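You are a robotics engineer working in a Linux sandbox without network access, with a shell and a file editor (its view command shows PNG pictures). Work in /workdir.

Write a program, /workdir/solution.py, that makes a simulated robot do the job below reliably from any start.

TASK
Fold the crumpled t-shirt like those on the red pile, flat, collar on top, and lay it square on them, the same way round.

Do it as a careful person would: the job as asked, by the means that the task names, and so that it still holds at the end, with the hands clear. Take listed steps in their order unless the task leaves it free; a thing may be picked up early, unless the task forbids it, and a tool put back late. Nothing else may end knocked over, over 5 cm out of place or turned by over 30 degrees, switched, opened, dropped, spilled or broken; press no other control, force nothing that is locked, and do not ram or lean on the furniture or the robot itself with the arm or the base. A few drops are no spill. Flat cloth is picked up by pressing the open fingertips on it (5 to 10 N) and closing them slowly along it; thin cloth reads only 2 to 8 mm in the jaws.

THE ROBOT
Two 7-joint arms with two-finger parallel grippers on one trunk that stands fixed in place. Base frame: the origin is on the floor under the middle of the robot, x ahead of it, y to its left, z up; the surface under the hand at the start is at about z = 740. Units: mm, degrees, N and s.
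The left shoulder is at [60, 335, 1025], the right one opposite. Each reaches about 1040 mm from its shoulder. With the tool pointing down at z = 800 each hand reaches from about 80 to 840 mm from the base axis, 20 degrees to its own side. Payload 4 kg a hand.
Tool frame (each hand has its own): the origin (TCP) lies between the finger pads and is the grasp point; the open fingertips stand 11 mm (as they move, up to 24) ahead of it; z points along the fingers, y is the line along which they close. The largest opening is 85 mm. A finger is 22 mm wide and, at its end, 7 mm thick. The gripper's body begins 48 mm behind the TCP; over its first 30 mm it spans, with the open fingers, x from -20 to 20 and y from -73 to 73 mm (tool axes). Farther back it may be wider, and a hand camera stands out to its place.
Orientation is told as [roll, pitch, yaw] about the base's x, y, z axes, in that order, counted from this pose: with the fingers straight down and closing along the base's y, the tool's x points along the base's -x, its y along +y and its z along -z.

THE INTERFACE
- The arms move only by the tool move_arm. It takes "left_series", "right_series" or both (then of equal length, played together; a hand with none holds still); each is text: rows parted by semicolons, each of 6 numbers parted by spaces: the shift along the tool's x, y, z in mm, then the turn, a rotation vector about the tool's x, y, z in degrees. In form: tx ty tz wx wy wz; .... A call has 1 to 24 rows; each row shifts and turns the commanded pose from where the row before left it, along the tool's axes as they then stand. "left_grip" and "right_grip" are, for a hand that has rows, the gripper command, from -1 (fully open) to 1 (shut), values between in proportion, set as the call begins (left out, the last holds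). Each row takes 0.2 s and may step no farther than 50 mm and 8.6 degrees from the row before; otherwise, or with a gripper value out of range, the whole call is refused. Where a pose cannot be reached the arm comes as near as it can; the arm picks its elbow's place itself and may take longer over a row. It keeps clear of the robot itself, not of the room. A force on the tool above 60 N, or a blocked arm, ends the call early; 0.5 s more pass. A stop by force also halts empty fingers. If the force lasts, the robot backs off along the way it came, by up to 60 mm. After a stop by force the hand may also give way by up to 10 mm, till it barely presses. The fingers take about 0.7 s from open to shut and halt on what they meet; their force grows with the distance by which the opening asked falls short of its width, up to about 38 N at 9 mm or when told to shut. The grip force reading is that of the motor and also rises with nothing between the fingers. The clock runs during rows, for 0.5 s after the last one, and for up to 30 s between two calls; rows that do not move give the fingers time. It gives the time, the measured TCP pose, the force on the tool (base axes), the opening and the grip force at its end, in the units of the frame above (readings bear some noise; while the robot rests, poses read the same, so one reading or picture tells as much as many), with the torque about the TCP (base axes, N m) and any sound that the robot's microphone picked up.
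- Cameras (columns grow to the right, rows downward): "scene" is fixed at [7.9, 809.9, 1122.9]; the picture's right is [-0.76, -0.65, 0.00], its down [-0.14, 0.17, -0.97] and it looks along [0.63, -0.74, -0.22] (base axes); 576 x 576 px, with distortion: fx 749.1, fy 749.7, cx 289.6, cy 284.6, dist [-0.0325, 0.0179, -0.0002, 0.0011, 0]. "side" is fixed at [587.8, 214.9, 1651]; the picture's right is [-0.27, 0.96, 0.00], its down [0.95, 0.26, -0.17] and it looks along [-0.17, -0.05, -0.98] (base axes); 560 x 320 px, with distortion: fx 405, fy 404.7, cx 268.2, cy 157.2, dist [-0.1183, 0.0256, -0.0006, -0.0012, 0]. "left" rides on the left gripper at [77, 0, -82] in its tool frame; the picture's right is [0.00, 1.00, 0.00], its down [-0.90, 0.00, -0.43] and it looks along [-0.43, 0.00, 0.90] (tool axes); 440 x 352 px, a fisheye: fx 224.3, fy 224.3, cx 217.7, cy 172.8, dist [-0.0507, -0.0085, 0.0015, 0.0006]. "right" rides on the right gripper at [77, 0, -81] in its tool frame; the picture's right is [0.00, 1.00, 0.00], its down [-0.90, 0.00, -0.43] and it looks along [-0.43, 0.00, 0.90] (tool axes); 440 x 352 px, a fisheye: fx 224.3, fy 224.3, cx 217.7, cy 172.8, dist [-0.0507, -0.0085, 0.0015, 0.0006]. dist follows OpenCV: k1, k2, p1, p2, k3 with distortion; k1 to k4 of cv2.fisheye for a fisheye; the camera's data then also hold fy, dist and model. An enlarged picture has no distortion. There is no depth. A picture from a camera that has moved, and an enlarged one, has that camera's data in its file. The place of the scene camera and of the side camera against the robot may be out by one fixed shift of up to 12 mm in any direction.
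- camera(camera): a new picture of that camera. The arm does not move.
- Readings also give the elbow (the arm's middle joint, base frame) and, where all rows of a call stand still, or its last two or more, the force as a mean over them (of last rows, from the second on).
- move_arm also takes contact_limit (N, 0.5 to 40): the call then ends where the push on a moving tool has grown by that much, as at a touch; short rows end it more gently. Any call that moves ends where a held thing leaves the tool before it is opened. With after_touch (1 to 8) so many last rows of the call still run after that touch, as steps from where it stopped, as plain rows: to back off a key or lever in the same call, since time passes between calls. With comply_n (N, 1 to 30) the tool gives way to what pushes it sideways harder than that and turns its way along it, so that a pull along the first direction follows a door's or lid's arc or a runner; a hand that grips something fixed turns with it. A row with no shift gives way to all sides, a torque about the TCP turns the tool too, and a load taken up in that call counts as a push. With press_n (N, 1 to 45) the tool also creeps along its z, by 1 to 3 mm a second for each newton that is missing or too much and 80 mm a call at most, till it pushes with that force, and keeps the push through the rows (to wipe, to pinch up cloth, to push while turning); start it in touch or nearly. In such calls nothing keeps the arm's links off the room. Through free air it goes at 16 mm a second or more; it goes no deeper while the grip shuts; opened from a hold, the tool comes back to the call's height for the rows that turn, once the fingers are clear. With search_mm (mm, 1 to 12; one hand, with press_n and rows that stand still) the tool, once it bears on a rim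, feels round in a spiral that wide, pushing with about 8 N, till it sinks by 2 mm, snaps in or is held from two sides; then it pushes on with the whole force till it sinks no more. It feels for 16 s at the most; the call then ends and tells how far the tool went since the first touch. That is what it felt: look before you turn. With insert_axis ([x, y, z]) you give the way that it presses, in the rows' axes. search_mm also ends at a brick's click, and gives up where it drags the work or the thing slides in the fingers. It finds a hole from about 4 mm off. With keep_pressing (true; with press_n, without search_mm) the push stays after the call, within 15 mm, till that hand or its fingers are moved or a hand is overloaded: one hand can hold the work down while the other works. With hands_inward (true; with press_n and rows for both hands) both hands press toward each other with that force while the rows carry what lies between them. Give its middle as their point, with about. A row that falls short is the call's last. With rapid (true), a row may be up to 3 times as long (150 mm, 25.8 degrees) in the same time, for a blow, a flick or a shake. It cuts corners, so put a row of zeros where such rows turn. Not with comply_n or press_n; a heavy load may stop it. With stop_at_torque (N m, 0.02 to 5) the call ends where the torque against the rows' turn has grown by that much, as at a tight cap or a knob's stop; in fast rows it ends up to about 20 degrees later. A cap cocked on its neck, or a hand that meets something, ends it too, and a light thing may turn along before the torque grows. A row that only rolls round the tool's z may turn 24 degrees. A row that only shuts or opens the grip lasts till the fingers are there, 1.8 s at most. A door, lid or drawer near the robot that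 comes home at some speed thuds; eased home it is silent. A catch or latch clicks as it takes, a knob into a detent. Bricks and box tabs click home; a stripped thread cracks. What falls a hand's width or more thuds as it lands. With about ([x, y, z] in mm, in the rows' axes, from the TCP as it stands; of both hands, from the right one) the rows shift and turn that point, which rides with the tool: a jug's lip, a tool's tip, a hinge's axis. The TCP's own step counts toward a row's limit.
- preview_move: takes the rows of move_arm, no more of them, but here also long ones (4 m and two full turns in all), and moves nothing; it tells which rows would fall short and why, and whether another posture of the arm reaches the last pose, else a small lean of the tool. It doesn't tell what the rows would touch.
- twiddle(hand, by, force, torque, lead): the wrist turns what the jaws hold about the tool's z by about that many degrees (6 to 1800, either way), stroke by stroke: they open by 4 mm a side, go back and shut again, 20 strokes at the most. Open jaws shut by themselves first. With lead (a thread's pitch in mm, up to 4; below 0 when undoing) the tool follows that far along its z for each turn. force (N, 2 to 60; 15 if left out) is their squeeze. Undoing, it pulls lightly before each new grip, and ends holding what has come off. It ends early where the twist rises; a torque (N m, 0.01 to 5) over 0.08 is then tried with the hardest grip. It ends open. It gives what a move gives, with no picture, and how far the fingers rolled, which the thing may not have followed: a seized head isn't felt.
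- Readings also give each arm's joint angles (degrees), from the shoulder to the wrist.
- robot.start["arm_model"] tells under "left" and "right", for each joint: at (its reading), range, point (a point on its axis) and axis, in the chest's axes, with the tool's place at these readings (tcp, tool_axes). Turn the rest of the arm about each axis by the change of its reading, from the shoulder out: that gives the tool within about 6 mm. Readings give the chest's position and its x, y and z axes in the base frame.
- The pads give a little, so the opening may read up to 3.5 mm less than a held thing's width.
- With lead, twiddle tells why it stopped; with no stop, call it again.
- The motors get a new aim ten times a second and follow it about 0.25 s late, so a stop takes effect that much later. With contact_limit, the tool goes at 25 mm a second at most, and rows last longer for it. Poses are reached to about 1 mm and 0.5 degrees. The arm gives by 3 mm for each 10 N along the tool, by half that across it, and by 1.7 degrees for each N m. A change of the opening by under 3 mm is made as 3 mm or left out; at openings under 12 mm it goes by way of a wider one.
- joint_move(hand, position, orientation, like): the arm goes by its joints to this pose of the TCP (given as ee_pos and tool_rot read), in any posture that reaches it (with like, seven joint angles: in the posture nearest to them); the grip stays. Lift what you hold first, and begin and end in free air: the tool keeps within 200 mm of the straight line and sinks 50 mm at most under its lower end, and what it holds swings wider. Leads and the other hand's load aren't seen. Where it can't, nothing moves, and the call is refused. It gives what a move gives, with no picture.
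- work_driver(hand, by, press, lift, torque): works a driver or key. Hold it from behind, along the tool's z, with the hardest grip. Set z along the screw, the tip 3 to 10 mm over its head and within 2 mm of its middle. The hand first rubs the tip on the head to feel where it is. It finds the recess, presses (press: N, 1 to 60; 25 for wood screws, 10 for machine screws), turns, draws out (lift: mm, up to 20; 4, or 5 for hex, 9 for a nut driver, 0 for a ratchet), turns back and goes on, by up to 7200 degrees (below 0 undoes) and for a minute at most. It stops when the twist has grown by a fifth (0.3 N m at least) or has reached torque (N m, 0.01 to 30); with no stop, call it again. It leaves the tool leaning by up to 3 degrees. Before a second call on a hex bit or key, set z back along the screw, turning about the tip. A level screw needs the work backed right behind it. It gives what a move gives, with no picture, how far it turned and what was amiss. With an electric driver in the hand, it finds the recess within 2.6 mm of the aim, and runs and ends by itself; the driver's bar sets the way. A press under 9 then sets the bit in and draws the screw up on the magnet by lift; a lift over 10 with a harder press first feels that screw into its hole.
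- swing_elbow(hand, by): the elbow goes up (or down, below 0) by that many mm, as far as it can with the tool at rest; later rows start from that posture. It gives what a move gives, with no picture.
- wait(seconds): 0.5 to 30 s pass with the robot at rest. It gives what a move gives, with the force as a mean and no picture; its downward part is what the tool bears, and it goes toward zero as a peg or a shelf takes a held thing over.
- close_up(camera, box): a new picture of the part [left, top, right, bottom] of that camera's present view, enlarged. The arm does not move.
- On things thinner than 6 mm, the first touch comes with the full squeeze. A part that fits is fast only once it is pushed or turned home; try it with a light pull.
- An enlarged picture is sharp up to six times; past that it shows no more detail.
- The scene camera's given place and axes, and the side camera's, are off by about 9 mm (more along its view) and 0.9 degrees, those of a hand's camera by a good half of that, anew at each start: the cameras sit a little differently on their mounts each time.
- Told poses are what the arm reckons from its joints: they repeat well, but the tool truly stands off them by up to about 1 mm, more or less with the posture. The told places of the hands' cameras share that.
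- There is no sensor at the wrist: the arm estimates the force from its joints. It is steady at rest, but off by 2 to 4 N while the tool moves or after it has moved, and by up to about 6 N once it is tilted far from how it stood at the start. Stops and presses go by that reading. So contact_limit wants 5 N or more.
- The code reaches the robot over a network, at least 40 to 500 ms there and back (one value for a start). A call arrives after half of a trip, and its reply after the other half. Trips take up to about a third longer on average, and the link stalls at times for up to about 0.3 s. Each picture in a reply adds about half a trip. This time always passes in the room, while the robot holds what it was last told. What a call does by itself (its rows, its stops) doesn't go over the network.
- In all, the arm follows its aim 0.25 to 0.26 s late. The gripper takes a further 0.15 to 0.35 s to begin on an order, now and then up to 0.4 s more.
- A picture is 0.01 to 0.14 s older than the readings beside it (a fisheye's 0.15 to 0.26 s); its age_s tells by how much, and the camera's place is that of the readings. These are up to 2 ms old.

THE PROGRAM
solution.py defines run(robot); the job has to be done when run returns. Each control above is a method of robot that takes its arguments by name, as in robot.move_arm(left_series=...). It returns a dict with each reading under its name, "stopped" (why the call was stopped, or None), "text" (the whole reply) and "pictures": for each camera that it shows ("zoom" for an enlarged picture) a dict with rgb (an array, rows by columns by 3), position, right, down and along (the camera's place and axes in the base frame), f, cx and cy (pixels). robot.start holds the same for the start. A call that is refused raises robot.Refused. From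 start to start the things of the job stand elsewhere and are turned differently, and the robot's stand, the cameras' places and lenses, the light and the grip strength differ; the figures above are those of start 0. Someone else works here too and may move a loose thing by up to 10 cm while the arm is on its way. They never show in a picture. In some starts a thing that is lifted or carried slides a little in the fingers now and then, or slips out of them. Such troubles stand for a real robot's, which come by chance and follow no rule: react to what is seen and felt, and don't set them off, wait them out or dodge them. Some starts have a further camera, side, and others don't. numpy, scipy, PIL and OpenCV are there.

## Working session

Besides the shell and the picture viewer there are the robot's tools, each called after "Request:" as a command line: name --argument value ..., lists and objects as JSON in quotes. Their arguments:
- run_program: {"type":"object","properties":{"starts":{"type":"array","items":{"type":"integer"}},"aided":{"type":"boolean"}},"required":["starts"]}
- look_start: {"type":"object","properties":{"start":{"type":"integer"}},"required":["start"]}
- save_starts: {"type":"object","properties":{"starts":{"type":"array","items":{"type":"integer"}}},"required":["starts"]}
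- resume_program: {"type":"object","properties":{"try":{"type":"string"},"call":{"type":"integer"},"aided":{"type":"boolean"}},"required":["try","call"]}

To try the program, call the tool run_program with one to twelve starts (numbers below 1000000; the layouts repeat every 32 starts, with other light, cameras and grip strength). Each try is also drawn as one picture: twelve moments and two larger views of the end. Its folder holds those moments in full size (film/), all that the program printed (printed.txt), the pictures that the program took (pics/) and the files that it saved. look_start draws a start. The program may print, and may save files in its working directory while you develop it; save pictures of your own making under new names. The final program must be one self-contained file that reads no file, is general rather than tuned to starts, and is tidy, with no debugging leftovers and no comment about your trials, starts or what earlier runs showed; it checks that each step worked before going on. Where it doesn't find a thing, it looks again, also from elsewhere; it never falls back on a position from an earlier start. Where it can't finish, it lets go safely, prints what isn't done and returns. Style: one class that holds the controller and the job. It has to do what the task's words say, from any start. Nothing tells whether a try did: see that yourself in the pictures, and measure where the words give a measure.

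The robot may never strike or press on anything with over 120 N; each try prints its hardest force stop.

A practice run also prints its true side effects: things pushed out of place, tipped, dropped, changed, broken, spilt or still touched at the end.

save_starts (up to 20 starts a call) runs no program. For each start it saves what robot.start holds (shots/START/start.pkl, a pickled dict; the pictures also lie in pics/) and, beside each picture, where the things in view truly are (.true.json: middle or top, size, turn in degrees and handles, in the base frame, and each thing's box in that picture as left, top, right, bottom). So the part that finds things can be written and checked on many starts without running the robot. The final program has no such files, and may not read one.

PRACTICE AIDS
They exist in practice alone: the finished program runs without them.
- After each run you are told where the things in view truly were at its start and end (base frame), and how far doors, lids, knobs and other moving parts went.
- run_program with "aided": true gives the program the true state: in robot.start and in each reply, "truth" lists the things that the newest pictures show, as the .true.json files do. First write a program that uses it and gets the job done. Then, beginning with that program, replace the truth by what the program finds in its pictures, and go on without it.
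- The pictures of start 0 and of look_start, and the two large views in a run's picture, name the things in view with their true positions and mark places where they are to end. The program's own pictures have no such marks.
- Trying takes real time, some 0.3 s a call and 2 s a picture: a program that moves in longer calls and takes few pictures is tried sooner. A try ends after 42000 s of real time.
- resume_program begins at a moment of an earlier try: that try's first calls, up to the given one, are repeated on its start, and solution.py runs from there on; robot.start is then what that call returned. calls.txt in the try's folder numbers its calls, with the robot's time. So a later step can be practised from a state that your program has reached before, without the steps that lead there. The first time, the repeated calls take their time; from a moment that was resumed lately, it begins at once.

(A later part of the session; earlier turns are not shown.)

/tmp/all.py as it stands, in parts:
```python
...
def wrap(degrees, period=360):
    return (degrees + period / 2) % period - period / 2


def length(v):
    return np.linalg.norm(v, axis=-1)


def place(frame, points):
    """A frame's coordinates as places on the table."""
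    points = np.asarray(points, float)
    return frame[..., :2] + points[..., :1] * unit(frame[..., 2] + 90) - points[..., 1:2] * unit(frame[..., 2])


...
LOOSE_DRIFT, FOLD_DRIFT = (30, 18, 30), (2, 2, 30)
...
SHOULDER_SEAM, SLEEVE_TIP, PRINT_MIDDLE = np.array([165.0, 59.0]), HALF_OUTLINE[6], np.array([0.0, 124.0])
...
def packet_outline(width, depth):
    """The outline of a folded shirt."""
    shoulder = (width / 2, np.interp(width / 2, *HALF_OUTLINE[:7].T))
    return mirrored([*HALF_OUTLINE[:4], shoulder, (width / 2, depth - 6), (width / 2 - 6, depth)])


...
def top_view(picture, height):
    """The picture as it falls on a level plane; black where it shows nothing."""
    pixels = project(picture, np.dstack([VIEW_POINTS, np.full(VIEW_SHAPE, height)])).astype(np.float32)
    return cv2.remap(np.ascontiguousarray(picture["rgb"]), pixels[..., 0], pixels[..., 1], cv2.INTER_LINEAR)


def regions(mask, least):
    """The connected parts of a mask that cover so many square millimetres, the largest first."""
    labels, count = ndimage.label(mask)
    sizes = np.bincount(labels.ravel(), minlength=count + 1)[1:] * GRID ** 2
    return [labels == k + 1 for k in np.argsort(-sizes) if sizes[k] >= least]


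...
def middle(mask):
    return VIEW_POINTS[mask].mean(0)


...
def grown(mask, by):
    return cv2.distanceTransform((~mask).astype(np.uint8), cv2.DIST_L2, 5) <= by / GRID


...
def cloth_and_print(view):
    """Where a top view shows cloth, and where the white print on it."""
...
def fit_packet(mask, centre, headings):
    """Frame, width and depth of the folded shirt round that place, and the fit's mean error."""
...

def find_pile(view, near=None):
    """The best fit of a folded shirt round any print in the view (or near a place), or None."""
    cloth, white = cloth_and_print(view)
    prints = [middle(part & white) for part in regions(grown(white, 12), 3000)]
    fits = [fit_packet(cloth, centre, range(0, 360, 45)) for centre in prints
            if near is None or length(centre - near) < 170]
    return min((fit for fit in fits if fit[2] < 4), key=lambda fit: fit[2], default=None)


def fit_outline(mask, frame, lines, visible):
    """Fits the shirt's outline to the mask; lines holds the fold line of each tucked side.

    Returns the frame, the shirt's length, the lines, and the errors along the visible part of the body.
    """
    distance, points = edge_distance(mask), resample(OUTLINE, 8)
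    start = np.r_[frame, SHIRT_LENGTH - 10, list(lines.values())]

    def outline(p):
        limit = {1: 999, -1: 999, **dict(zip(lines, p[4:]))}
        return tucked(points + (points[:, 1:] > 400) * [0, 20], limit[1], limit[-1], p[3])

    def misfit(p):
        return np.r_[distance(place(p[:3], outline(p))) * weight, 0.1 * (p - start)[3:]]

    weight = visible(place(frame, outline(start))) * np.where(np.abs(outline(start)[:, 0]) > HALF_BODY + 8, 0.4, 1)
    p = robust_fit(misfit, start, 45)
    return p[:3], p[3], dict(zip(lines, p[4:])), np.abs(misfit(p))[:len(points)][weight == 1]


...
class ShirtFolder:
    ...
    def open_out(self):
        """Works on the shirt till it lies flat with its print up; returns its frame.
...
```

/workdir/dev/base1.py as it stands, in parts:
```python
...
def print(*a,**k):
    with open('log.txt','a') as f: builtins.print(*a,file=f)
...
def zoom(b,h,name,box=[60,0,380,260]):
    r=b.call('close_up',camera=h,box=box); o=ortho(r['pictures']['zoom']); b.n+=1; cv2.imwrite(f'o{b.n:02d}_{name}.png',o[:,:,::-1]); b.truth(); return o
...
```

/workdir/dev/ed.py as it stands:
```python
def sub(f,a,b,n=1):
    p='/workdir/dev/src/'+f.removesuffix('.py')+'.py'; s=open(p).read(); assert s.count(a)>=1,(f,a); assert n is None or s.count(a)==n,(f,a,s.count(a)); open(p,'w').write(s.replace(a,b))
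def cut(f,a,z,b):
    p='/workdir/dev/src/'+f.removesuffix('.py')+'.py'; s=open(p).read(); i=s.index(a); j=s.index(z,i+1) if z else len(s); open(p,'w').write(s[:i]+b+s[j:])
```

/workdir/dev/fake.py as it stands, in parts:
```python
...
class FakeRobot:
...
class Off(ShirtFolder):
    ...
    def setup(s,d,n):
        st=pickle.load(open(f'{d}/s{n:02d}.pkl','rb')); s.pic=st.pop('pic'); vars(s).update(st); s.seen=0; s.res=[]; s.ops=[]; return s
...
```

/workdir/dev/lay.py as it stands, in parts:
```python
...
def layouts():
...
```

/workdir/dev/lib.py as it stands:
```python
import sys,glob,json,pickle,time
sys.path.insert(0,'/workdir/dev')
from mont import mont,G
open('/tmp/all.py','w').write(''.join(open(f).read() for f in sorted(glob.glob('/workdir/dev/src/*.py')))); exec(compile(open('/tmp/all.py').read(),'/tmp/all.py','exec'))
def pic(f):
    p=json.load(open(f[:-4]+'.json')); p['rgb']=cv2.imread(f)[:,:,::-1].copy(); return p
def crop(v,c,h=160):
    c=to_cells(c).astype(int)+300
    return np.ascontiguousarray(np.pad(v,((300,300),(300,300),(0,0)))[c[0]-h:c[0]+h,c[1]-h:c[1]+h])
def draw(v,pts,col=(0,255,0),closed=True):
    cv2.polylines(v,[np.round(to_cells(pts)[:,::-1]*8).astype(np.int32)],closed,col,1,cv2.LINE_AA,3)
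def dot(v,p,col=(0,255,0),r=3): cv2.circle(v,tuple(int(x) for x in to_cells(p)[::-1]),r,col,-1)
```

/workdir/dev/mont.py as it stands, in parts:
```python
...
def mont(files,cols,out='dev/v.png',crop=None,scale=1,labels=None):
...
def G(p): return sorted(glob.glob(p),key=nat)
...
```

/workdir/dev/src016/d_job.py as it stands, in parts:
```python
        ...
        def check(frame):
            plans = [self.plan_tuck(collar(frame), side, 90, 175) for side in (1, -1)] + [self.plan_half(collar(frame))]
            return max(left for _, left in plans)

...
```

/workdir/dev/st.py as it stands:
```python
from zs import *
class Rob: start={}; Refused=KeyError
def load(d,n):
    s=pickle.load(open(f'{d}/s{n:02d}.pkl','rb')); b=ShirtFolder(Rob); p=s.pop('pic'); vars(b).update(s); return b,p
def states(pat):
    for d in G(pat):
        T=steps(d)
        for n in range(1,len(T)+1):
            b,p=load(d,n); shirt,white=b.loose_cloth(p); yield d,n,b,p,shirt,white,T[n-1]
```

```bash
cd /workdir; cat dev/fake.py; python3 - <<'E'
import pickle,numpy as np
L=pickle.load(open('dev/layouts.pkl','rb'))
for k in sorted(L):
    v=L[k]; print(k,{a:np.round(b).astype(int).tolist() for a,b in v.items() if a in('edges','pile')})
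E
sed -n '128,147p' runs/029_start59/log.txt | cut -c1-200
```

```text
from st import *
class FakeRobot:
    class Refused(Exception): pass
    def __init__(s):
        s.p={'left':np.array([430,620,1044.]),'right':np.array([430,-620,1044.])}; s.a={h:np.diag([-1.,1,-1]) for h in HANDS}; s.w={h:85. for h in HANDS}; s.start=s.read(); s.rows=0
    def read(s):
        r={'t':0,'stopped':None,'text':''}
        for h in HANDS:
            r[h+'_ee_pos']=s.p[h].copy(); r[h+'_tool_rot']=Rotation.from_matrix(s.a[h]*[-1,1,-1]).as_euler('xyz',degrees=True); r[h+'_width']=s.w[h]; r[h+'_ft_force']=np.zeros(3)
            r[h+'_joint angles']=[-SIDE[h]*heading(s.p[h][:2]-SHOULDER[h][:2])]+[0]*6
        return r
    def move_arm(s,**k):
        for h in HANDS:
            if h+'_series' in k:
                R=np.array([[float(v) for v in r.split()] for r in k[h+'_series'].split(';')]); m=3 if k.get('rapid') else 1
                assert len(R)<=24 and length(R[:,:3]).max()<=50*m and length(R[:,3:]).max()<=8.6*m,R
                for r in R: s.p[h]=s.p[h]+s.a[h]@r[:3]; s.a[h]=s.a[h]@Rotation.from_rotvec(r[3:],degrees=True).as_matrix()
                if h+'_grip' in k: s.w[h]=max(3,(1-k[h+'_grip'])*42.5)
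        return s.read()
    def preview_move(s,**k): return {'text':''}
    def wait(s,**k): return s.read()
    def joint_move(s,hand,position,orientation,like):
        s.p[hand]=np.array(position); s.a[hand]=Rotation.from_euler('xyz',orientation,degrees=True).as_matrix()*[-1,1,-1]; return s.read()
class Done(BaseException): pass
class Off(ShirtFolder):
    res=[]; ops=[]
    def setup(s,d,n):
        st=pickle.load(open(f'{d}/s{n:02d}.pkl','rb')); s.pic=st.pop('pic'); vars(s).update(st); s.seen=0; s.res=[]; s.ops=[]; return s
    def see_shirt(s,height=3):
        s.seen+=1
        if s.seen>1: raise Done
        return s.loose_cloth(s.pic)
    def pinch(s,plan,opening,thickness=0):
        s.ops.append(([('hem' if f.f_locals['by_hem'] else 'shoulders') if f.f_code.co_name=='lay_flat' else f.f_code.co_name for f,_ in traceback.walk_stack(sys._getframe()) if f.f_code.co_name in('take_back','draw_out','spread','lay_flat','turn_over','fold')][-1],plan[0])); return super().pinch(plan,opening)
    def plans_for(s,t,g,d=LOOSE_DRIFT):
        r=super().plans_for(t,g,d); s.res.append(f"{r[0][1]:.0f}/{r[0][2]:.1f}"); return r
    def recover(s,t): print('   trouble',t); return super().recover(t)
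if __name__=='__main__':
    for d in G(sys.argv[1]):
        for n in range(1,len(G(d+'/s*.pkl'))+1):
            b=Off(FakeRobot()).setup(d,n); t0=time.time()
            if b.loose_cloth(b.pic)[0] is None or area(b.loose_cloth(b.pic)[0])<25000: continue
            if n>1 and b.held is None: b.held=b.shirt_place+np.array([[150,200],[150,-200]])
            try: r=b.open_out()
            except Done: r=None
            op,plan=b.ops[-1] if b.ops else ('FLAT',{})
            print(d[5:],n,op,r if r is not None else b.last_lay,*b.res[-5:],f'{time.time()-t0:.1f}s',[int(wrap(p[1,3]-heading(plan['left'][1,:2]-plan['right'][1,:2]),180)) for p in plan.values()] if op in('hem','shoulders') else '')
0 {'edges': [[284, -498], [1070, 992]], 'pile': [707, -26, -7]}
1 {'edges': [[182, -796], [956, 694]], 'pile': [500, -398, -20]}
2 {'edges': [[324, -738], [1090, 726]], 'pile': [735, -185, 30]}
3 {'edges': [[178, -506], [972, 996]], 'pile': [536, -20, 5]}
4 {'edges': [[182, -792], [976, 702]], 'pile': [623, -407, 327]}
5 {'edges': [[228, -748], [1018, 748]], 'pile': [707, -192, 356]}
6 {'edges': [[334, -558], [1090, 938]], 'pile': [745, -134, 328]}
7 {'edges': [[284, -344], [1090, 1090]], 'pile': [723, 82, 338]}
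8 {'edges': [[282, -790], [1066, 692]], 'pile': [624, -379, 338]}
9 {'edges': [[180, -396], [966, 1090]], 'pile': [495, 38, 332]}
10 {'edges': [[282, -506], [1082, 1008]], 'pile': [595, 13, 355]}
11 {'edges': [[234, -838], [1026, 646]], 'pile': [645, -403, 22]}
12 {'edges': [[230, -846], [1026, 644]], 'pile': [583, -323, -1]}
13 {'edges': [[184, -794], [954, 698]], 'pile': [518, -315, 361]}
14 {'edges': [[196, -444], [964, 1054]], 'pile': [513, 112, 362]}
15 {'edges': [[174, -390], [978, 1090]], 'pile': [576, 99, 18]}
16 {'edges': [[284, -988], [1086, 500]], 'pile': [708, -435, 10]}
17 {'edges': [[286, -702], [1070, 786]], 'pile': [750, -223, 29]}
18 {'edges': [[224, -494], [1024, 1000]], 'pile': [524, -45, 15]}
19 {'edges': [[180, -794], [978, 700]], 'pile': [609, -268, 24]}
20 {'edges': [[434, -750], [1090, 756]], 'pile': [826, -310, 332]}
21 {'edges': [[288, -402], [1070, 1090]], 'pile': [642, 90, 335]}
22 {'edges': [[282, -896], [1084, 608]], 'pile': [567, -419, 329]}
23 {'edges': [[334, -840], [1090, 648]], 'pile': [605, -359, 20]}
24 {'edges': [[376, -790], [1090, 698]], 'pile': [861, -231, 359]}
25 {'edges': [[182, -496], [962, 986]], 'pile': [543, 11, 36]}
26 {'edges': [[284, -348], [1090, 1090]], 'pile': [587, 129, 329]}
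27 {'edges': [[276, -550], [1062, 964]], 'pile': [628, -26, 21]}
28 {'edges': [[332, -656], [1090, 856]], 'pile': [725, -199, 10]}
29 {'edges': [[380, -804], [1090, 722]], 'pile': [804, -364, -17]}
30 {'edges': [[274, -798], [1068, 710]], 'pile': [729, -310, 7]}
31 {'edges': [[186, -810], [974, 690]], 'pile': [632, -289, 6]}
      plan ['left', 'right'] 87.2 2.4
      plan ['left', 'right'] 69.2 1.3
      plan ['right', 'left'] 4.6 0.2
      plan ['left', 'right'] 38.3 0.8
      plan ['right', 'left'] 2.2 0.2
      plan ['left', 'right'] 2053.5 10.8
      plan ['right', 'left'] 22.3 1.5
      plan ['left', 'right'] 1510.2 13.8
      plan ['right', 'left'] 18.4 1.1
      plan ['left', 'right'] 13174.3 32.3
      plan ['right', 'left'] 12.1 0.5
      plan ['left', 'right'] 47.6 1.2
      plan ['right', 'left'] 1.4 0.0
      plan ['left', 'right'] 557.0 7.7
      plan ['right', 'left'] 65.4 0.6
      plan ['left', 'right'] 1160.8 15.0
      plan ['right', 'left'] 413.8 8.0
  * OP hem [686. 379.  30.] t2 a66 l15
[ 2733] #125 t=319.9 approach>park>travel 4r  L[431,618,1021,30,0,0] F[0.8,-0.2,-0.6] w85.2 q[-28,23,15,79,-6,79,13] R[430,-616,1020,-30,0,0] F[0.1,-0.8,2.1] w84.9 q[-23,23,22,80,-8,79,16]
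[ 2739] #126 t=329.1 pinch>approach>unwind 0r  L[415,266,880,84,46,4] F[0.1,0.4,-0.9] w85.2 q[49,38,12,102,30,73,-137]
```

```bash
cd /workdir; ls dev; cat > dev/l27.py <<'E'
from fake import *
class T(Off):
    def plan_lay(s,pinches,span,hang,room,give,flips=(False,),check=lambda f:0):
        frames,cost=room
        def ck(f):
            c=check(f); print('    check',f,round(c),'room',cost[length(frames-f).argmin()].round(1)); return c
        return super().plan_lay(pinches,span,hang,room,give,flips,ck)
    def lay_tracks(s,grasp,tips,turn):
        print('  way',{h:g.round() for h,g in grasp.items()},{h:t[-1].round() for h,t in tips.items()},round(turn)); return super().lay_tracks(grasp,tips,turn)
    def plans_for(s,t,g,d=LOOSE_DRIFT):
        r=super().plans_for(t,g,d)
        if d==LOOSE_DRIFT: print('    lay',s.res[-1])
        return r
b=T(FakeRobot()).setup(sys.argv[1],int(sys.argv[2]))
try: b.open_out()
except Done: pass
print(b.ops[-1][0],b.last_lay)
E
cd dev; python3 l27.py ../runs/029_start59 6;  python3 l27.py ../runs/029_start59 10
```

```text
E.pkl
af.py
base0.py
base1.py
ch.py
ch2.py
dry.py
ed.py
exp.py
exp011.py
exp012.py
exp013.py
exp015.py
fake.py
fin.py
geo.py
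kin.py
lab.py
labbase.py
lay.py
layouts.pkl
lg.py
lib.py
lr.sh
mk.sh
mkl.sh
mont.py
ov0.png
ov1.png
ov2.png
ov2.py
ov3.png
overview.py
rough.py
seq.py
show.sh
sl.py
sm.sh
smoke.py
solution020.py
src
src016
src019
src020
src026
src029
src_old
st.py
t.py
t2.py
tab.png
tk.py
v.png
v1.png
v2.png
zs.py
  way {'right': array([416., 266.,  68.]), 'left': array([525., 527.,  68.])} {'right': array([340., 473.,  70.]), 'left': array([632., 525.,  70.])} -57
    lay 15/1.0
    check [486. 499. 100.] 118 room 18.4
  way {'left': array([416., 266.,  68.]), 'right': array([525., 527.,  68.])} {'left': array([612., 508.,  70.]), 'right': array([760., 250.,  70.])} -127
    lay 78/1.3
    check [686. 379.  30.] 35 room 15.5
  way {'left': array([416., 266.,  68.]), 'right': array([525., 527.,  68.])} {'left': array([318., 499.,  70.]), 'right': array([614., 499.,  70.])} -67
    lay 3757/17.0
  way {'left': array([416., 266.,  68.]), 'right': array([525., 527.,  68.])} {'left': array([715., 459.,  70.]), 'right': array([817., 179.,  70.])} -137
    lay 87/2.4
    check [766. 319.  20.] 30 room 31.0
  way {'left': array([416., 266.,  68.]), 'right': array([525., 527.,  68.])} {'left': array([420., 510.,  70.]), 'right': array([712., 458.,  70.])} -77
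    lay 1510/13.8
  way {'right': array([416., 266.,  68.]), 'left': array([525., 527.,  68.])} {'right': array([438., 499.,  70.]), 'left': array([734., 499.,  70.])} -67
    lay 18/1.1
    check [586. 499.  90.] 82 room 23.1
  way {'left': array([416., 266.,  68.]), 'right': array([525., 527.,  68.])} {'left': array([660., 405.,  70.]), 'right': array([712., 113.,  70.])} -147
    lay 1161/15.0
  way {'right': array([416., 266.,  68.]), 'left': array([525., 527.,  68.])} {'right': array([280., 563.,  70.]), 'left': array([572., 615.,  70.])} -57
    lay 414/8.0
hem [686. 379.  30.]
  way {'right': array([373., 165.,  77.]), 'left': array([434., 434.,  77.])} {'right': array([340., 473.,  70.]), 'left': array([632., 525.,  70.])} -67
    lay 17/1.4
    check [486. 499. 100.] 118 room 18.4
  way {'left': array([373., 165.,  77.]), 'right': array([434., 434.,  77.])} {'left': array([612., 508.,  70.]), 'right': array([760., 250.,  70.])} -137
    lay 178/3.9
    check [686. 379.  30.] 35 room 15.5
  way {'left': array([373., 165.,  77.]), 'right': array([434., 434.,  77.])} {'left': array([318., 499.,  70.]), 'right': array([614., 499.,  70.])} -77
    lay 286/6.3
  way {'right': array([373., 165.,  77.]), 'left': array([434., 434.,  77.])} {'right': array([438., 499.,  70.]), 'left': array([734., 499.,  70.])} -77
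    lay 399/7.3
  way {'left': array([373., 165.,  77.]), 'right': array([434., 434.,  77.])} {'left': array([715., 459.,  70.]), 'right': array([817., 179.,  70.])} -147
    lay 357/6.4
  way {'left': array([373., 165.,  77.]), 'right': array([434., 434.,  77.])} {'left': array([420., 510.,  70.]), 'right': array([712., 458.,  70.])} -87
    lay 106/1.7
    check [566. 484.  80.] 41 room 27.5
  way {'right': array([373., 165.,  77.]), 'left': array([434., 434.,  77.])} {'right': array([280., 563.,  70.]), 'left': array([572., 615.,  70.])} -67
    lay 179/4.4
  way {'left': array([373., 165.,  77.]), 'right': array([434., 434.,  77.])} {'left': array([660., 405.,  70.]), 'right': array([712., 113.,  70.])} -157
    lay 60/1.4
    check [686. 259.  10.] 11 room 55.6
hem [686. 259.  10.]
```

```bash
cd /workdir; python3 - <<'E'
import pickle,glob,numpy as np
np.set_printoptions(suppress=True,precision=0,linewidth=200)
for d in sorted(glob.glob('runs/029_*')):
    print(d,[pickle.load(open(f,'rb'))['pile'] for f in sorted(glob.glob(d+'/s*.pkl'))[::6]]); 
E
grep -h "PILE" runs/029_start59/log.txt; ls runs/029_start59 runs/029_start59/pics | head -80
```

```text
runs/029_start32 [array([705., -25., 354.]), array([705., -25., 354.]), array([705., -26.,  -6.]), array([705., -26.,  -6.])]
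runs/029_start33 [array([ 500., -396.,  340.]), array([ 500., -396.,  340.]), array([ 500., -396.,  340.])]
runs/029_start34 [array([ 736., -188.,   29.]), array([ 736., -188.,   29.]), array([ 736., -188.,   29.])]
runs/029_start36 [array([ 624., -409.,  326.]), array([ 624., -409.,  326.]), array([ 624., -409.,  -34.])]
runs/029_start38 [array([ 743., -133.,  328.]), array([ 743., -133.,  328.]), array([ 742., -133.,  328.])]
runs/029_start39 [array([720.,  84., 339.]), array([720.,  84., 339.]), array([720.,  83., -21.]), array([720.,  83., -21.])]
runs/029_start41 [array([500.,  36., 333.]), array([500.,  36., 333.]), array([500.,  36., 333.]), array([500.,  36., 333.])]
runs/029_start42 [array([597.,  13.,  -5.]), array([597.,  13.,  -5.]), array([597.,  13.,  -5.]), array([370.,  34., 175.]), array([370.,  34., 175.])]
runs/029_start47 [array([579.,  98.,  17.]), array([579.,  98.,  17.]), array([579.,  97.,  17.])]
runs/029_start51 [array([ 612., -268.,   24.]), array([ 612., -268.,   24.]), array([ 612., -268.,   24.]), array([ 612., -268.,   24.])]
runs/029_start55 [array([ 604., -358.,   20.]), array([ 604., -358.,   20.]), array([ 604., -357.,   20.]), array([ 604., -357.,   20.])]
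runs/029_start59 [array([ 419., -106.,  201.]), array([ 419., -106.,  201.]), array([ 419., -106.,  201.]), array([ 419., -106.,  201.])]
runs/029_start59:
c01.png
c02.png
c03.png
c04.png
c05.png
c06.png
c07.png
c08.png
c09.png
c10.png
c11.png
c12.png
c13.png
c14.png
c15.png
c16.png
c17.png
c18.png
c19.png
c20.png
c21.png
c22.png
c23.png
calls.txt
film
film.png
log.txt
pics
printed.txt
s01.pkl
s02.pkl
s03.pkl
s04.pkl
s05.pkl
s06.pkl
s07.pkl
s08.pkl
s09.pkl
s10.pkl
s11.pkl
s12.pkl
s13.pkl
s14.pkl
s15.pkl
s16.pkl
s17.pkl
s18.pkl
s19.pkl
s20.pkl
s21.pkl
s22.pkl
s23.pkl
solution.py

runs/029_start59/pics:
000_left.json
000_left.png
000_right.json
000_right.png
000_scene.json
000_scene.png
000_side.json
000_side.png
006_left.json
006_left.png
007_right.json
007_right.png
009_right.json
009_right.png
011_zoom.json
011_zoom.png
013_left.json
013_left.png
014_zoom.json
014_zoom.png
017_left.json
017_left.png
018_zoom.json
018_zoom.png
```

```bash
cd /workdir/dev; cat > pl.py <<'E'
from lib import *
T=[];L=[]
for d,fs in (('029_start59',None),('029_start42',None),('029_start32',None)):
    fs=G(f'../runs/{d}/pics/*zoom.png')
    for f in fs[:9] if d!='029_start42' else fs:
        p=pic(f); v=top_view(p,776); fit=find_pile(v)
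        if not fit or (d=='029_start42' and not 330<int(f.split('/')[-1][:3])<400): continue
        cloth,white=cloth_and_print(v); c=place(fit[0],(0,110))
        e=[fit_packet(cloth,c,[fit[0][2]+k])[2] for k in(0,180)]
        v=np.ascontiguousarray(v[:,:,::-1]); draw(v,place(fit[0],packet_outline(*fit[1]))); T.append(cv2.resize(crop(v,c,80),None,fx=2,fy=2)); L.append(f'{d[9:]} {f[-12:-9]} {wrap(fit[0][2]):.0f} {e[0]:.2f} {e[1]:.2f}')
mont(T,6,labels=L,scale=1)
E
python3 pl.py; cat mont.py; ls ../shots | head -50; cat ../shots/27/pics/000_left.true.json 2>/dev/null | head -60
```

```text
import sys,glob,cv2,numpy as np,re
def mont(files,cols,out='dev/v.png',crop=None,scale=1,labels=None):
    T=[]
    for i,f in enumerate(files):
        im=cv2.imread(f) if isinstance(f,str) else f
        if crop: im=im[crop[0]:crop[1],crop[2]:crop[3]]
        if scale!=1: im=cv2.resize(im,None,fx=scale,fy=scale,interpolation=cv2.INTER_AREA if scale<1 else cv2.INTER_CUBIC)
        im=np.ascontiguousarray(im)
        lab=labels[i] if labels else (re.sub(r'runs/|start|pics/|\.png|\.jpg','',f) if isinstance(f,str) else '')
        cv2.putText(im,lab,(3,13),0,0.45,(0,0,0),3); cv2.putText(im,lab,(3,13),0,0.45,(0,255,255),1); T.append(im)
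    h=max(t.shape[0] for t in T); w=max(t.shape[1] for t in T)
    T=[np.pad(t,((0,h-t.shape[0]),(0,w-t.shape[1]),(0,0))) for t in T]
    while len(T)%cols: T.append(T[0]*0)
    cv2.imwrite(out,np.vstack([np.hstack(T[i:i+cols]) for i in range(0,len(T),cols)]))
def nat(s): return [int(x) if x.isdigit() else x for x in re.split(r'(\d+)',s)]
def G(p): return sorted(glob.glob(p),key=nat)
if __name__=='__main__':
    a=sys.argv
    mont(G(a[1]),int(a[2]),scale=float(a[3]) if len(a)>3 else 1,crop=[int(v) for v in a[4].split(',')] if len(a)>4 else None)
0
1
10
11
12
13
14
15
16
17
18
19
2
20
21
22
23
24
25
26
27
28
29
3
30
31
4
5
6
7
8
9
{"time_s": 0.0, "things": [{"name": "red kids t-shirt", "centre": [588.0, 283.0, 766.0], "corners": [[472.0, 295.0, 745.0], [543.0, 193.0, 771.0], [705.0, 214.0, 747.0], [599.0, 397.0, 748.0]], "top_z": 813.0, "own_corners": [[607.0, 280.0, 741.0], [562.0, 329.0, 741.0], [533.0, 360.0, 745.0], [668.0, 225.0, 741.0]], "lies_open": 0.24, "neck": [564.0, 395.0, 741.0], "box": [78, 110, 188, 229]}, {"name": "folded kids t-shirt", "centre": [530.0, -66.0, 771.0], "size": [189.0, 229.0, 21.0], "yaw": -69.0, "tilt": 0, "foot_top_z": [761.0, 782.0], "box": [-12, 94, 47, 200]}, {"name": "folded kids t-shirt", "centre": [538.0, -57.0, 750.0], "size": [189.0, 229.0, 21.0], "yaw": -72.0, "tilt": 0, "foot_top_z": [738.0, 762.0], "box": [7, 94, 54, 197]}]}
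```

View /workdir/dev/v.png

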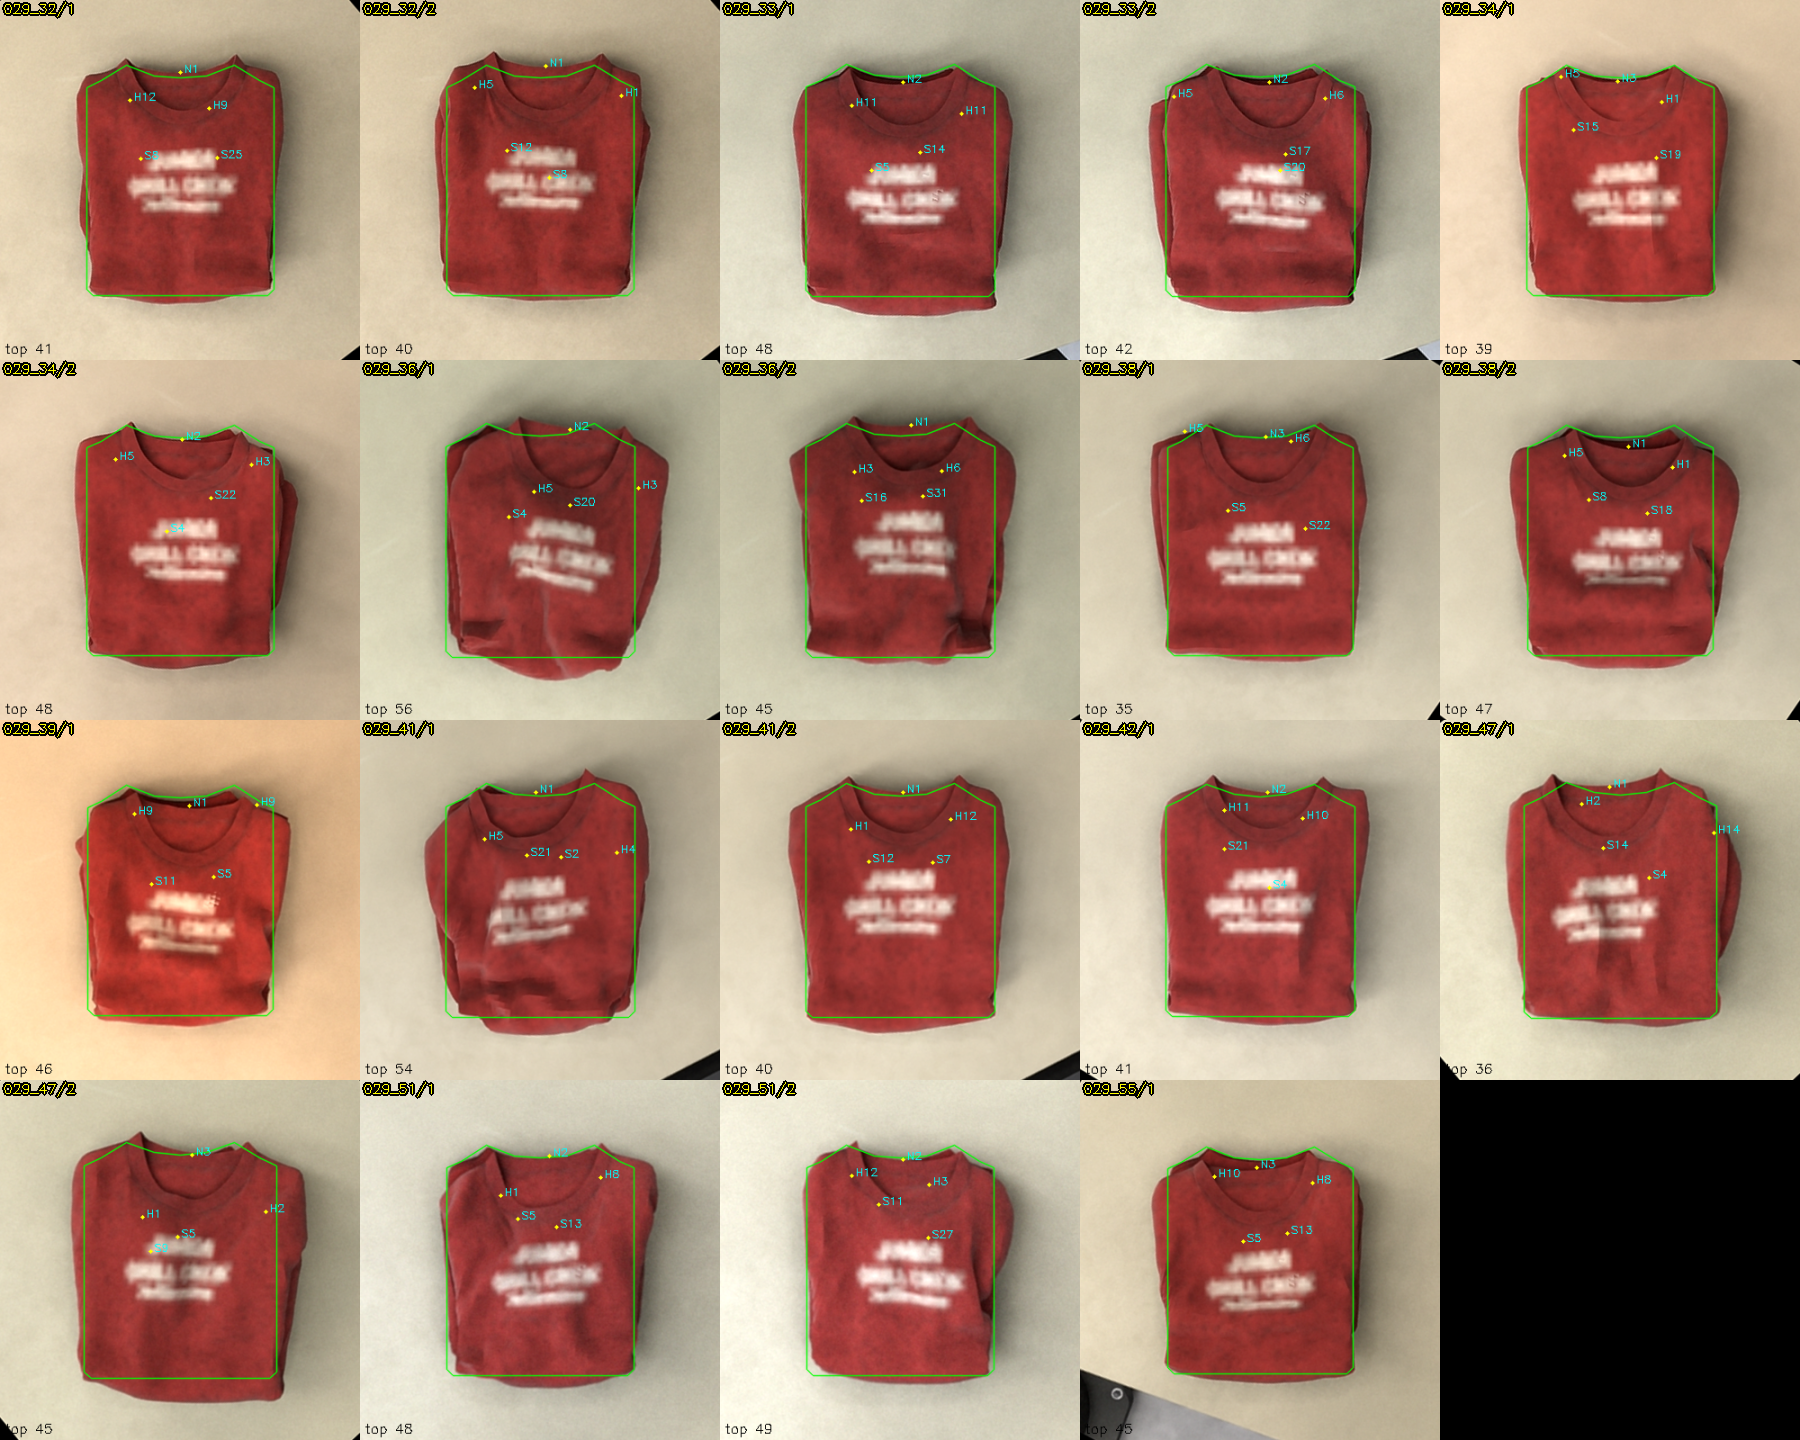

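```bash
cd /workdir; sed -i "s#\.\./runs#runs#" dev/pl.py; python3 dev/pl.py
```

```text
(no output)
```

View /workdir/dev/v.png

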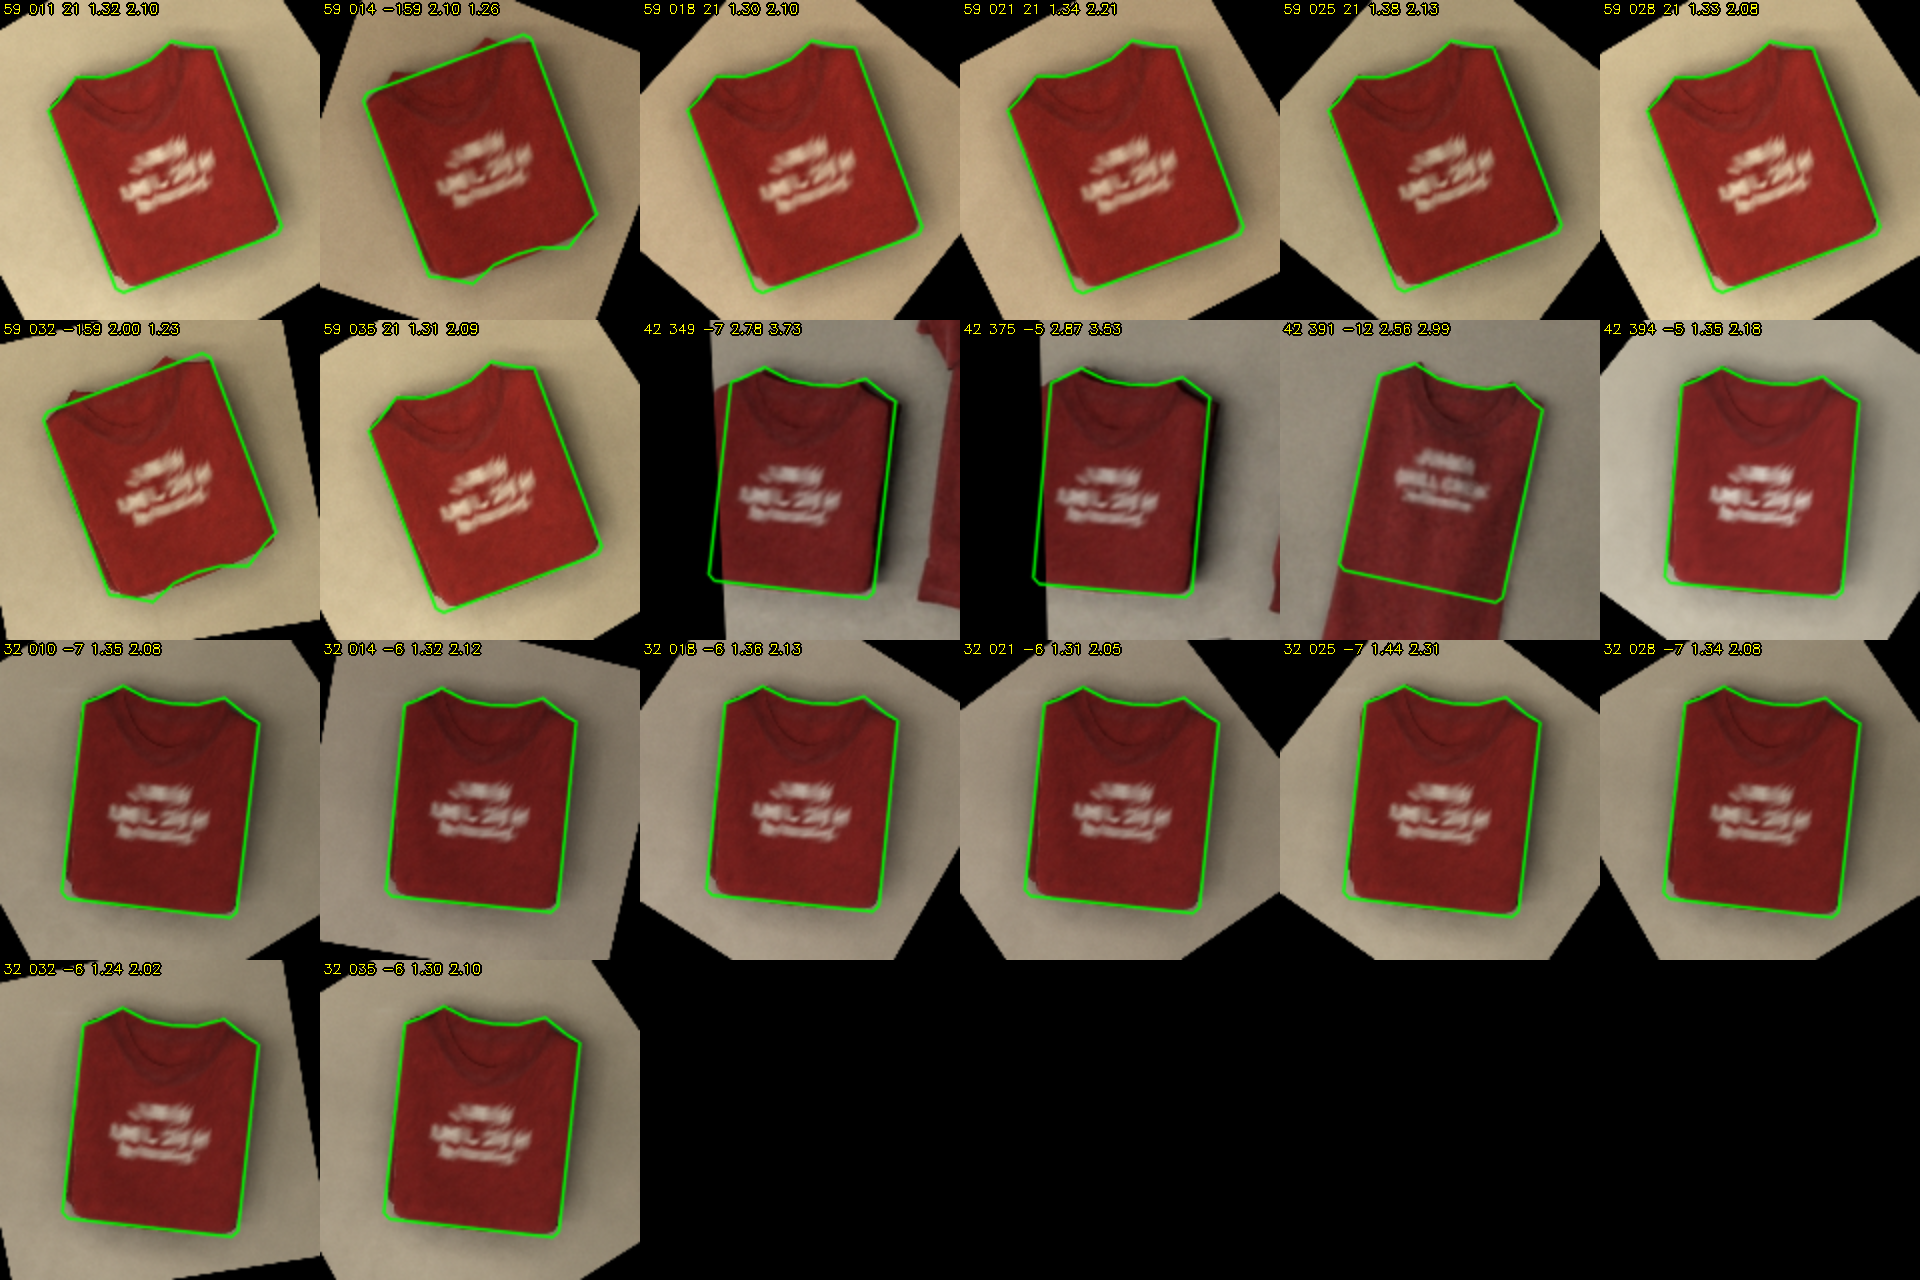

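```bash
cd /workdir/dev; cat > t2.py <<'E'
from ed import *
cut('b_see','def find_pile(','def fit_outline','''def find_pile(view, near=None):
    """The best fit of a folded shirt round any print in the view (or near a place), or None."""
    cloth, white = cloth_and_print(view)
    fits = []
    for part in regions(grown(white, 12), 3000):
        centre = middle(part & white)
        if near is None or length(centre - near) < 170:
            up = fit_packet(cloth, centre, range(0, 180, 30))[0][2]
            ways = [fit_packet(cloth, centre, [wrap(up + turn)]) for turn in (0, 90, 180, 270)]
            fits.append(min(ways, key=lambda fit: fit[2] + length(place(fit[0], PRINT_MIDDLE) - centre) / 25))
    return min((fit for fit in fits if fit[2] < 4), key=lambda fit: fit[2], default=None)


''')
E
python3 t2.py; cd ..; cat > dev/pl2.py <<'E'
from lib import *
import re
Y={}
for d in G('shots/*'):
    for f in G(d+'/pics/*.true.json'):
        for t in json.load(open(f))['things']:
            if 'yaw' in t and t['centre'][2]>760: Y[int(d.split('/')[1])]=np.r_[t['centre'][:2],t['yaw']+90]
print(len(Y))
for d in G(sys.argv[1]):
    k=int(d.split('start')[1])%32; out=[]; t0=time.time()
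    fs=[f for f in G(d+'/pics/*.png') if ('zoom' in f and int(f.split('/')[-1][:3])<37) or re.search(r'/00[5-8]_(left|right)',f)]
    for f in fs:
        fit=find_pile(top_view(pic(f),776))
        out.append('none' if not fit else f"{wrap(fit[0][2]-Y[k][2]):.0f}/{length(place(fit[0],(0,fit[1][1]/2))-Y[k][:2]):.0f}" if k in Y else f'({fit[0][2]:.0f})')
    print(d[5:],*out,f'{(time.time()-t0)/len(fs):.2f}s',flush=True)
E
python3 dev/pl2.py 'runs/029_*' & python3 dev/pl2.py 'runs/02[78]_*' > /tmp/o2; wait; cat /tmp/o2
```

```text
32
029_start32 -0/9 -1/13 -0/14 0/7 0/3 0/5 -0/15 -0/14 -0/13 -0/14 0.23s
029_start33 -1/19 -1/6 -1/7 -1/6 -1/8 -1/7 -1/7 -1/7 -1/8 -1/7 0.23s
029_start34 -2/6 -1/7 -1/7 -1/10 -1/3 -1/8 -1/7 -1/7 -1/8 -1/7 0.22s
029_start36 -0/22 -0/7 -1/7 0/13 0/15 0/11 -0/7 -1/8 -1/7 -0/8 0.22s
029_start38 1/17 0/12 0/7 1/6 1/9 1/12 0/7 -0/7 0/7 0/7 0.23s
029_start39 -0/1 0/3 -0/3 -0/3 -0/3 -0/5 0/4 0/5 0/6 -0/3 0.22s
029_start41 -0/6 -1/4 -0/4 -0/5 -0/5 -0/3 -0/4 0/4 0/3 -0/5 0.23s
029_start42 -0/5 0/7 -0/3 -0/2 -0/3 -0/4 -0/5 -0/6 -0/5 -0/3 0.25s
029_start47 -1/9 -1/6 -1/8 -0/7 -1/9 -1/10 -1/5 -1/4 -1/4 -1/9 0.23s
029_start51 -1/20 0/4 -0/5 0/6 0/8 0/7 0/3 -0/5 -0/5 -0/5 0.22s
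029_start55 -1/18 -0/6 -0/4 -0/3 -0/9 -0/13 -0/5 -0/4 -0/1 0.23s
029_start59 -1/9 -0/12 -0/11 -0/1 -1/2 -0/5 -0/11 -0/11 -0/10 -0/11 0.23s
32
027_start1 -1/27 -1/5 -1/1 -1/10 -1/12 -1/9 -1/2 -1/1 -1/1 -1/1 0.23s
027_start2 -1/10 -0/12 -0/12 -0/22 -1/19 -1/11 -0/10 -0/12 -0/12 -0/12 0.21s
027_start3 -1/9 -1/8 -1/5 -1/7 -1/6 -1/4 -1/7 -0/5 -0/6 -0/5 0.23s
027_start4 -1/21 -0/8 -0/5 -0/5 -0/6 0/8 -0/5 -0/5 -0/4 -0/5 0.23s
027_start5 -1/15 -1/4 -1/4 -0/7 -0/10 -0/10 -1/2 -1/4 -1/4 -1/4 0.23s
027_start6 0/4 -0/10 0/9 1/11 0/7 0/7 -0/9 -0/10 0/8 -0/9 0.22s
027_start7 -1/3 -0/4 -1/4 -1/1 -1/4 -1/5 -0/5 -0/6 0/7 -1/4 0.23s
027_start8 -2/23 -1/12 -1/10 -1/8 -1/6 -1/4 -1/11 -0/11 -0/9 -0/11 0.23s
027_start9 -1/9 -1/3 -1/5 -1/6 -1/5 -1/4 0/5 0/3 0/3 0.22s
027_start10 -0/4 -1/3 -1/2 -0/1 -0/2 -0/4 0/2 -0/3 -0/4 -0/2 0.24s
027_start11 -2/27 -1/14 -1/11 -1/13 -1/11 -1/8 -0/10 -1/11 -1/13 -1/12 0.22s
027_start15 0/13 -1/12 -0/8 0/7 -0/8 0/7 -1/10 -0/9 -1/10 0/8 0.22s
028_start0 -0/16 -0/7 -0/3 -0/1 -0/3 -1/5 -0/4 -0/4 -0/4 -1/5 0.23s
028_start1 -1/27 -1/5 -1/1 -1/10 -1/12 -1/9 -1/2 -1/1 -1/1 -1/1 0.23s
028_start3 -1/9 -1/7 -1/4 -1/7 -1/6 -1/3 -0/7 -1/5 -1/6 -0/4 0.24s
028_start4 -1/21 -0/8 -0/5 -0/5 -0/6 0/8 -0/5 -0/5 -0/4 -1/5 0.22s
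028_start6 1/4 -0/10 -0/10 1/10 0/7 1/7 -0/10 -0/10 -0/9 -0/10 0.23s
028_start7 -1/3 -0/4 -1/4 -1/1 -1/4 -1/5 -0/5 -1/5 -0/7 -1/4 0.23s
028_start9 -0/9 -1/3 -1/5 -1/6 -1/5 -1/3 0/5 0/3 0/3 -1/5 0.23s
028_start10 -0/4 -1/3 -0/2 -0/1 -0/3 -0/4 -0/2 -0/3 0/4 -0/3 0.22s
028_start19 -1/19 0/7 0/5 -0/3 -0/5 -0/8 0/3 0/5 0/6 0/5 0.20s
028_start20 none -0/2 -0/3 -0/9 -1/5 -0/9 -0/4 -0/3 0/4 -0/3 0.18s
028_start23 -1/21 -0/9 -0/6 -0/8 -0/8 -0/8 -0/5 -1/6 -0/8 -0/6 0.20s
028_start27 -1/13 -0/7 -0/2 -1/4 -1/5 -1/5 -0/6 -0/2 -0/3 -0/3 0.23s
```

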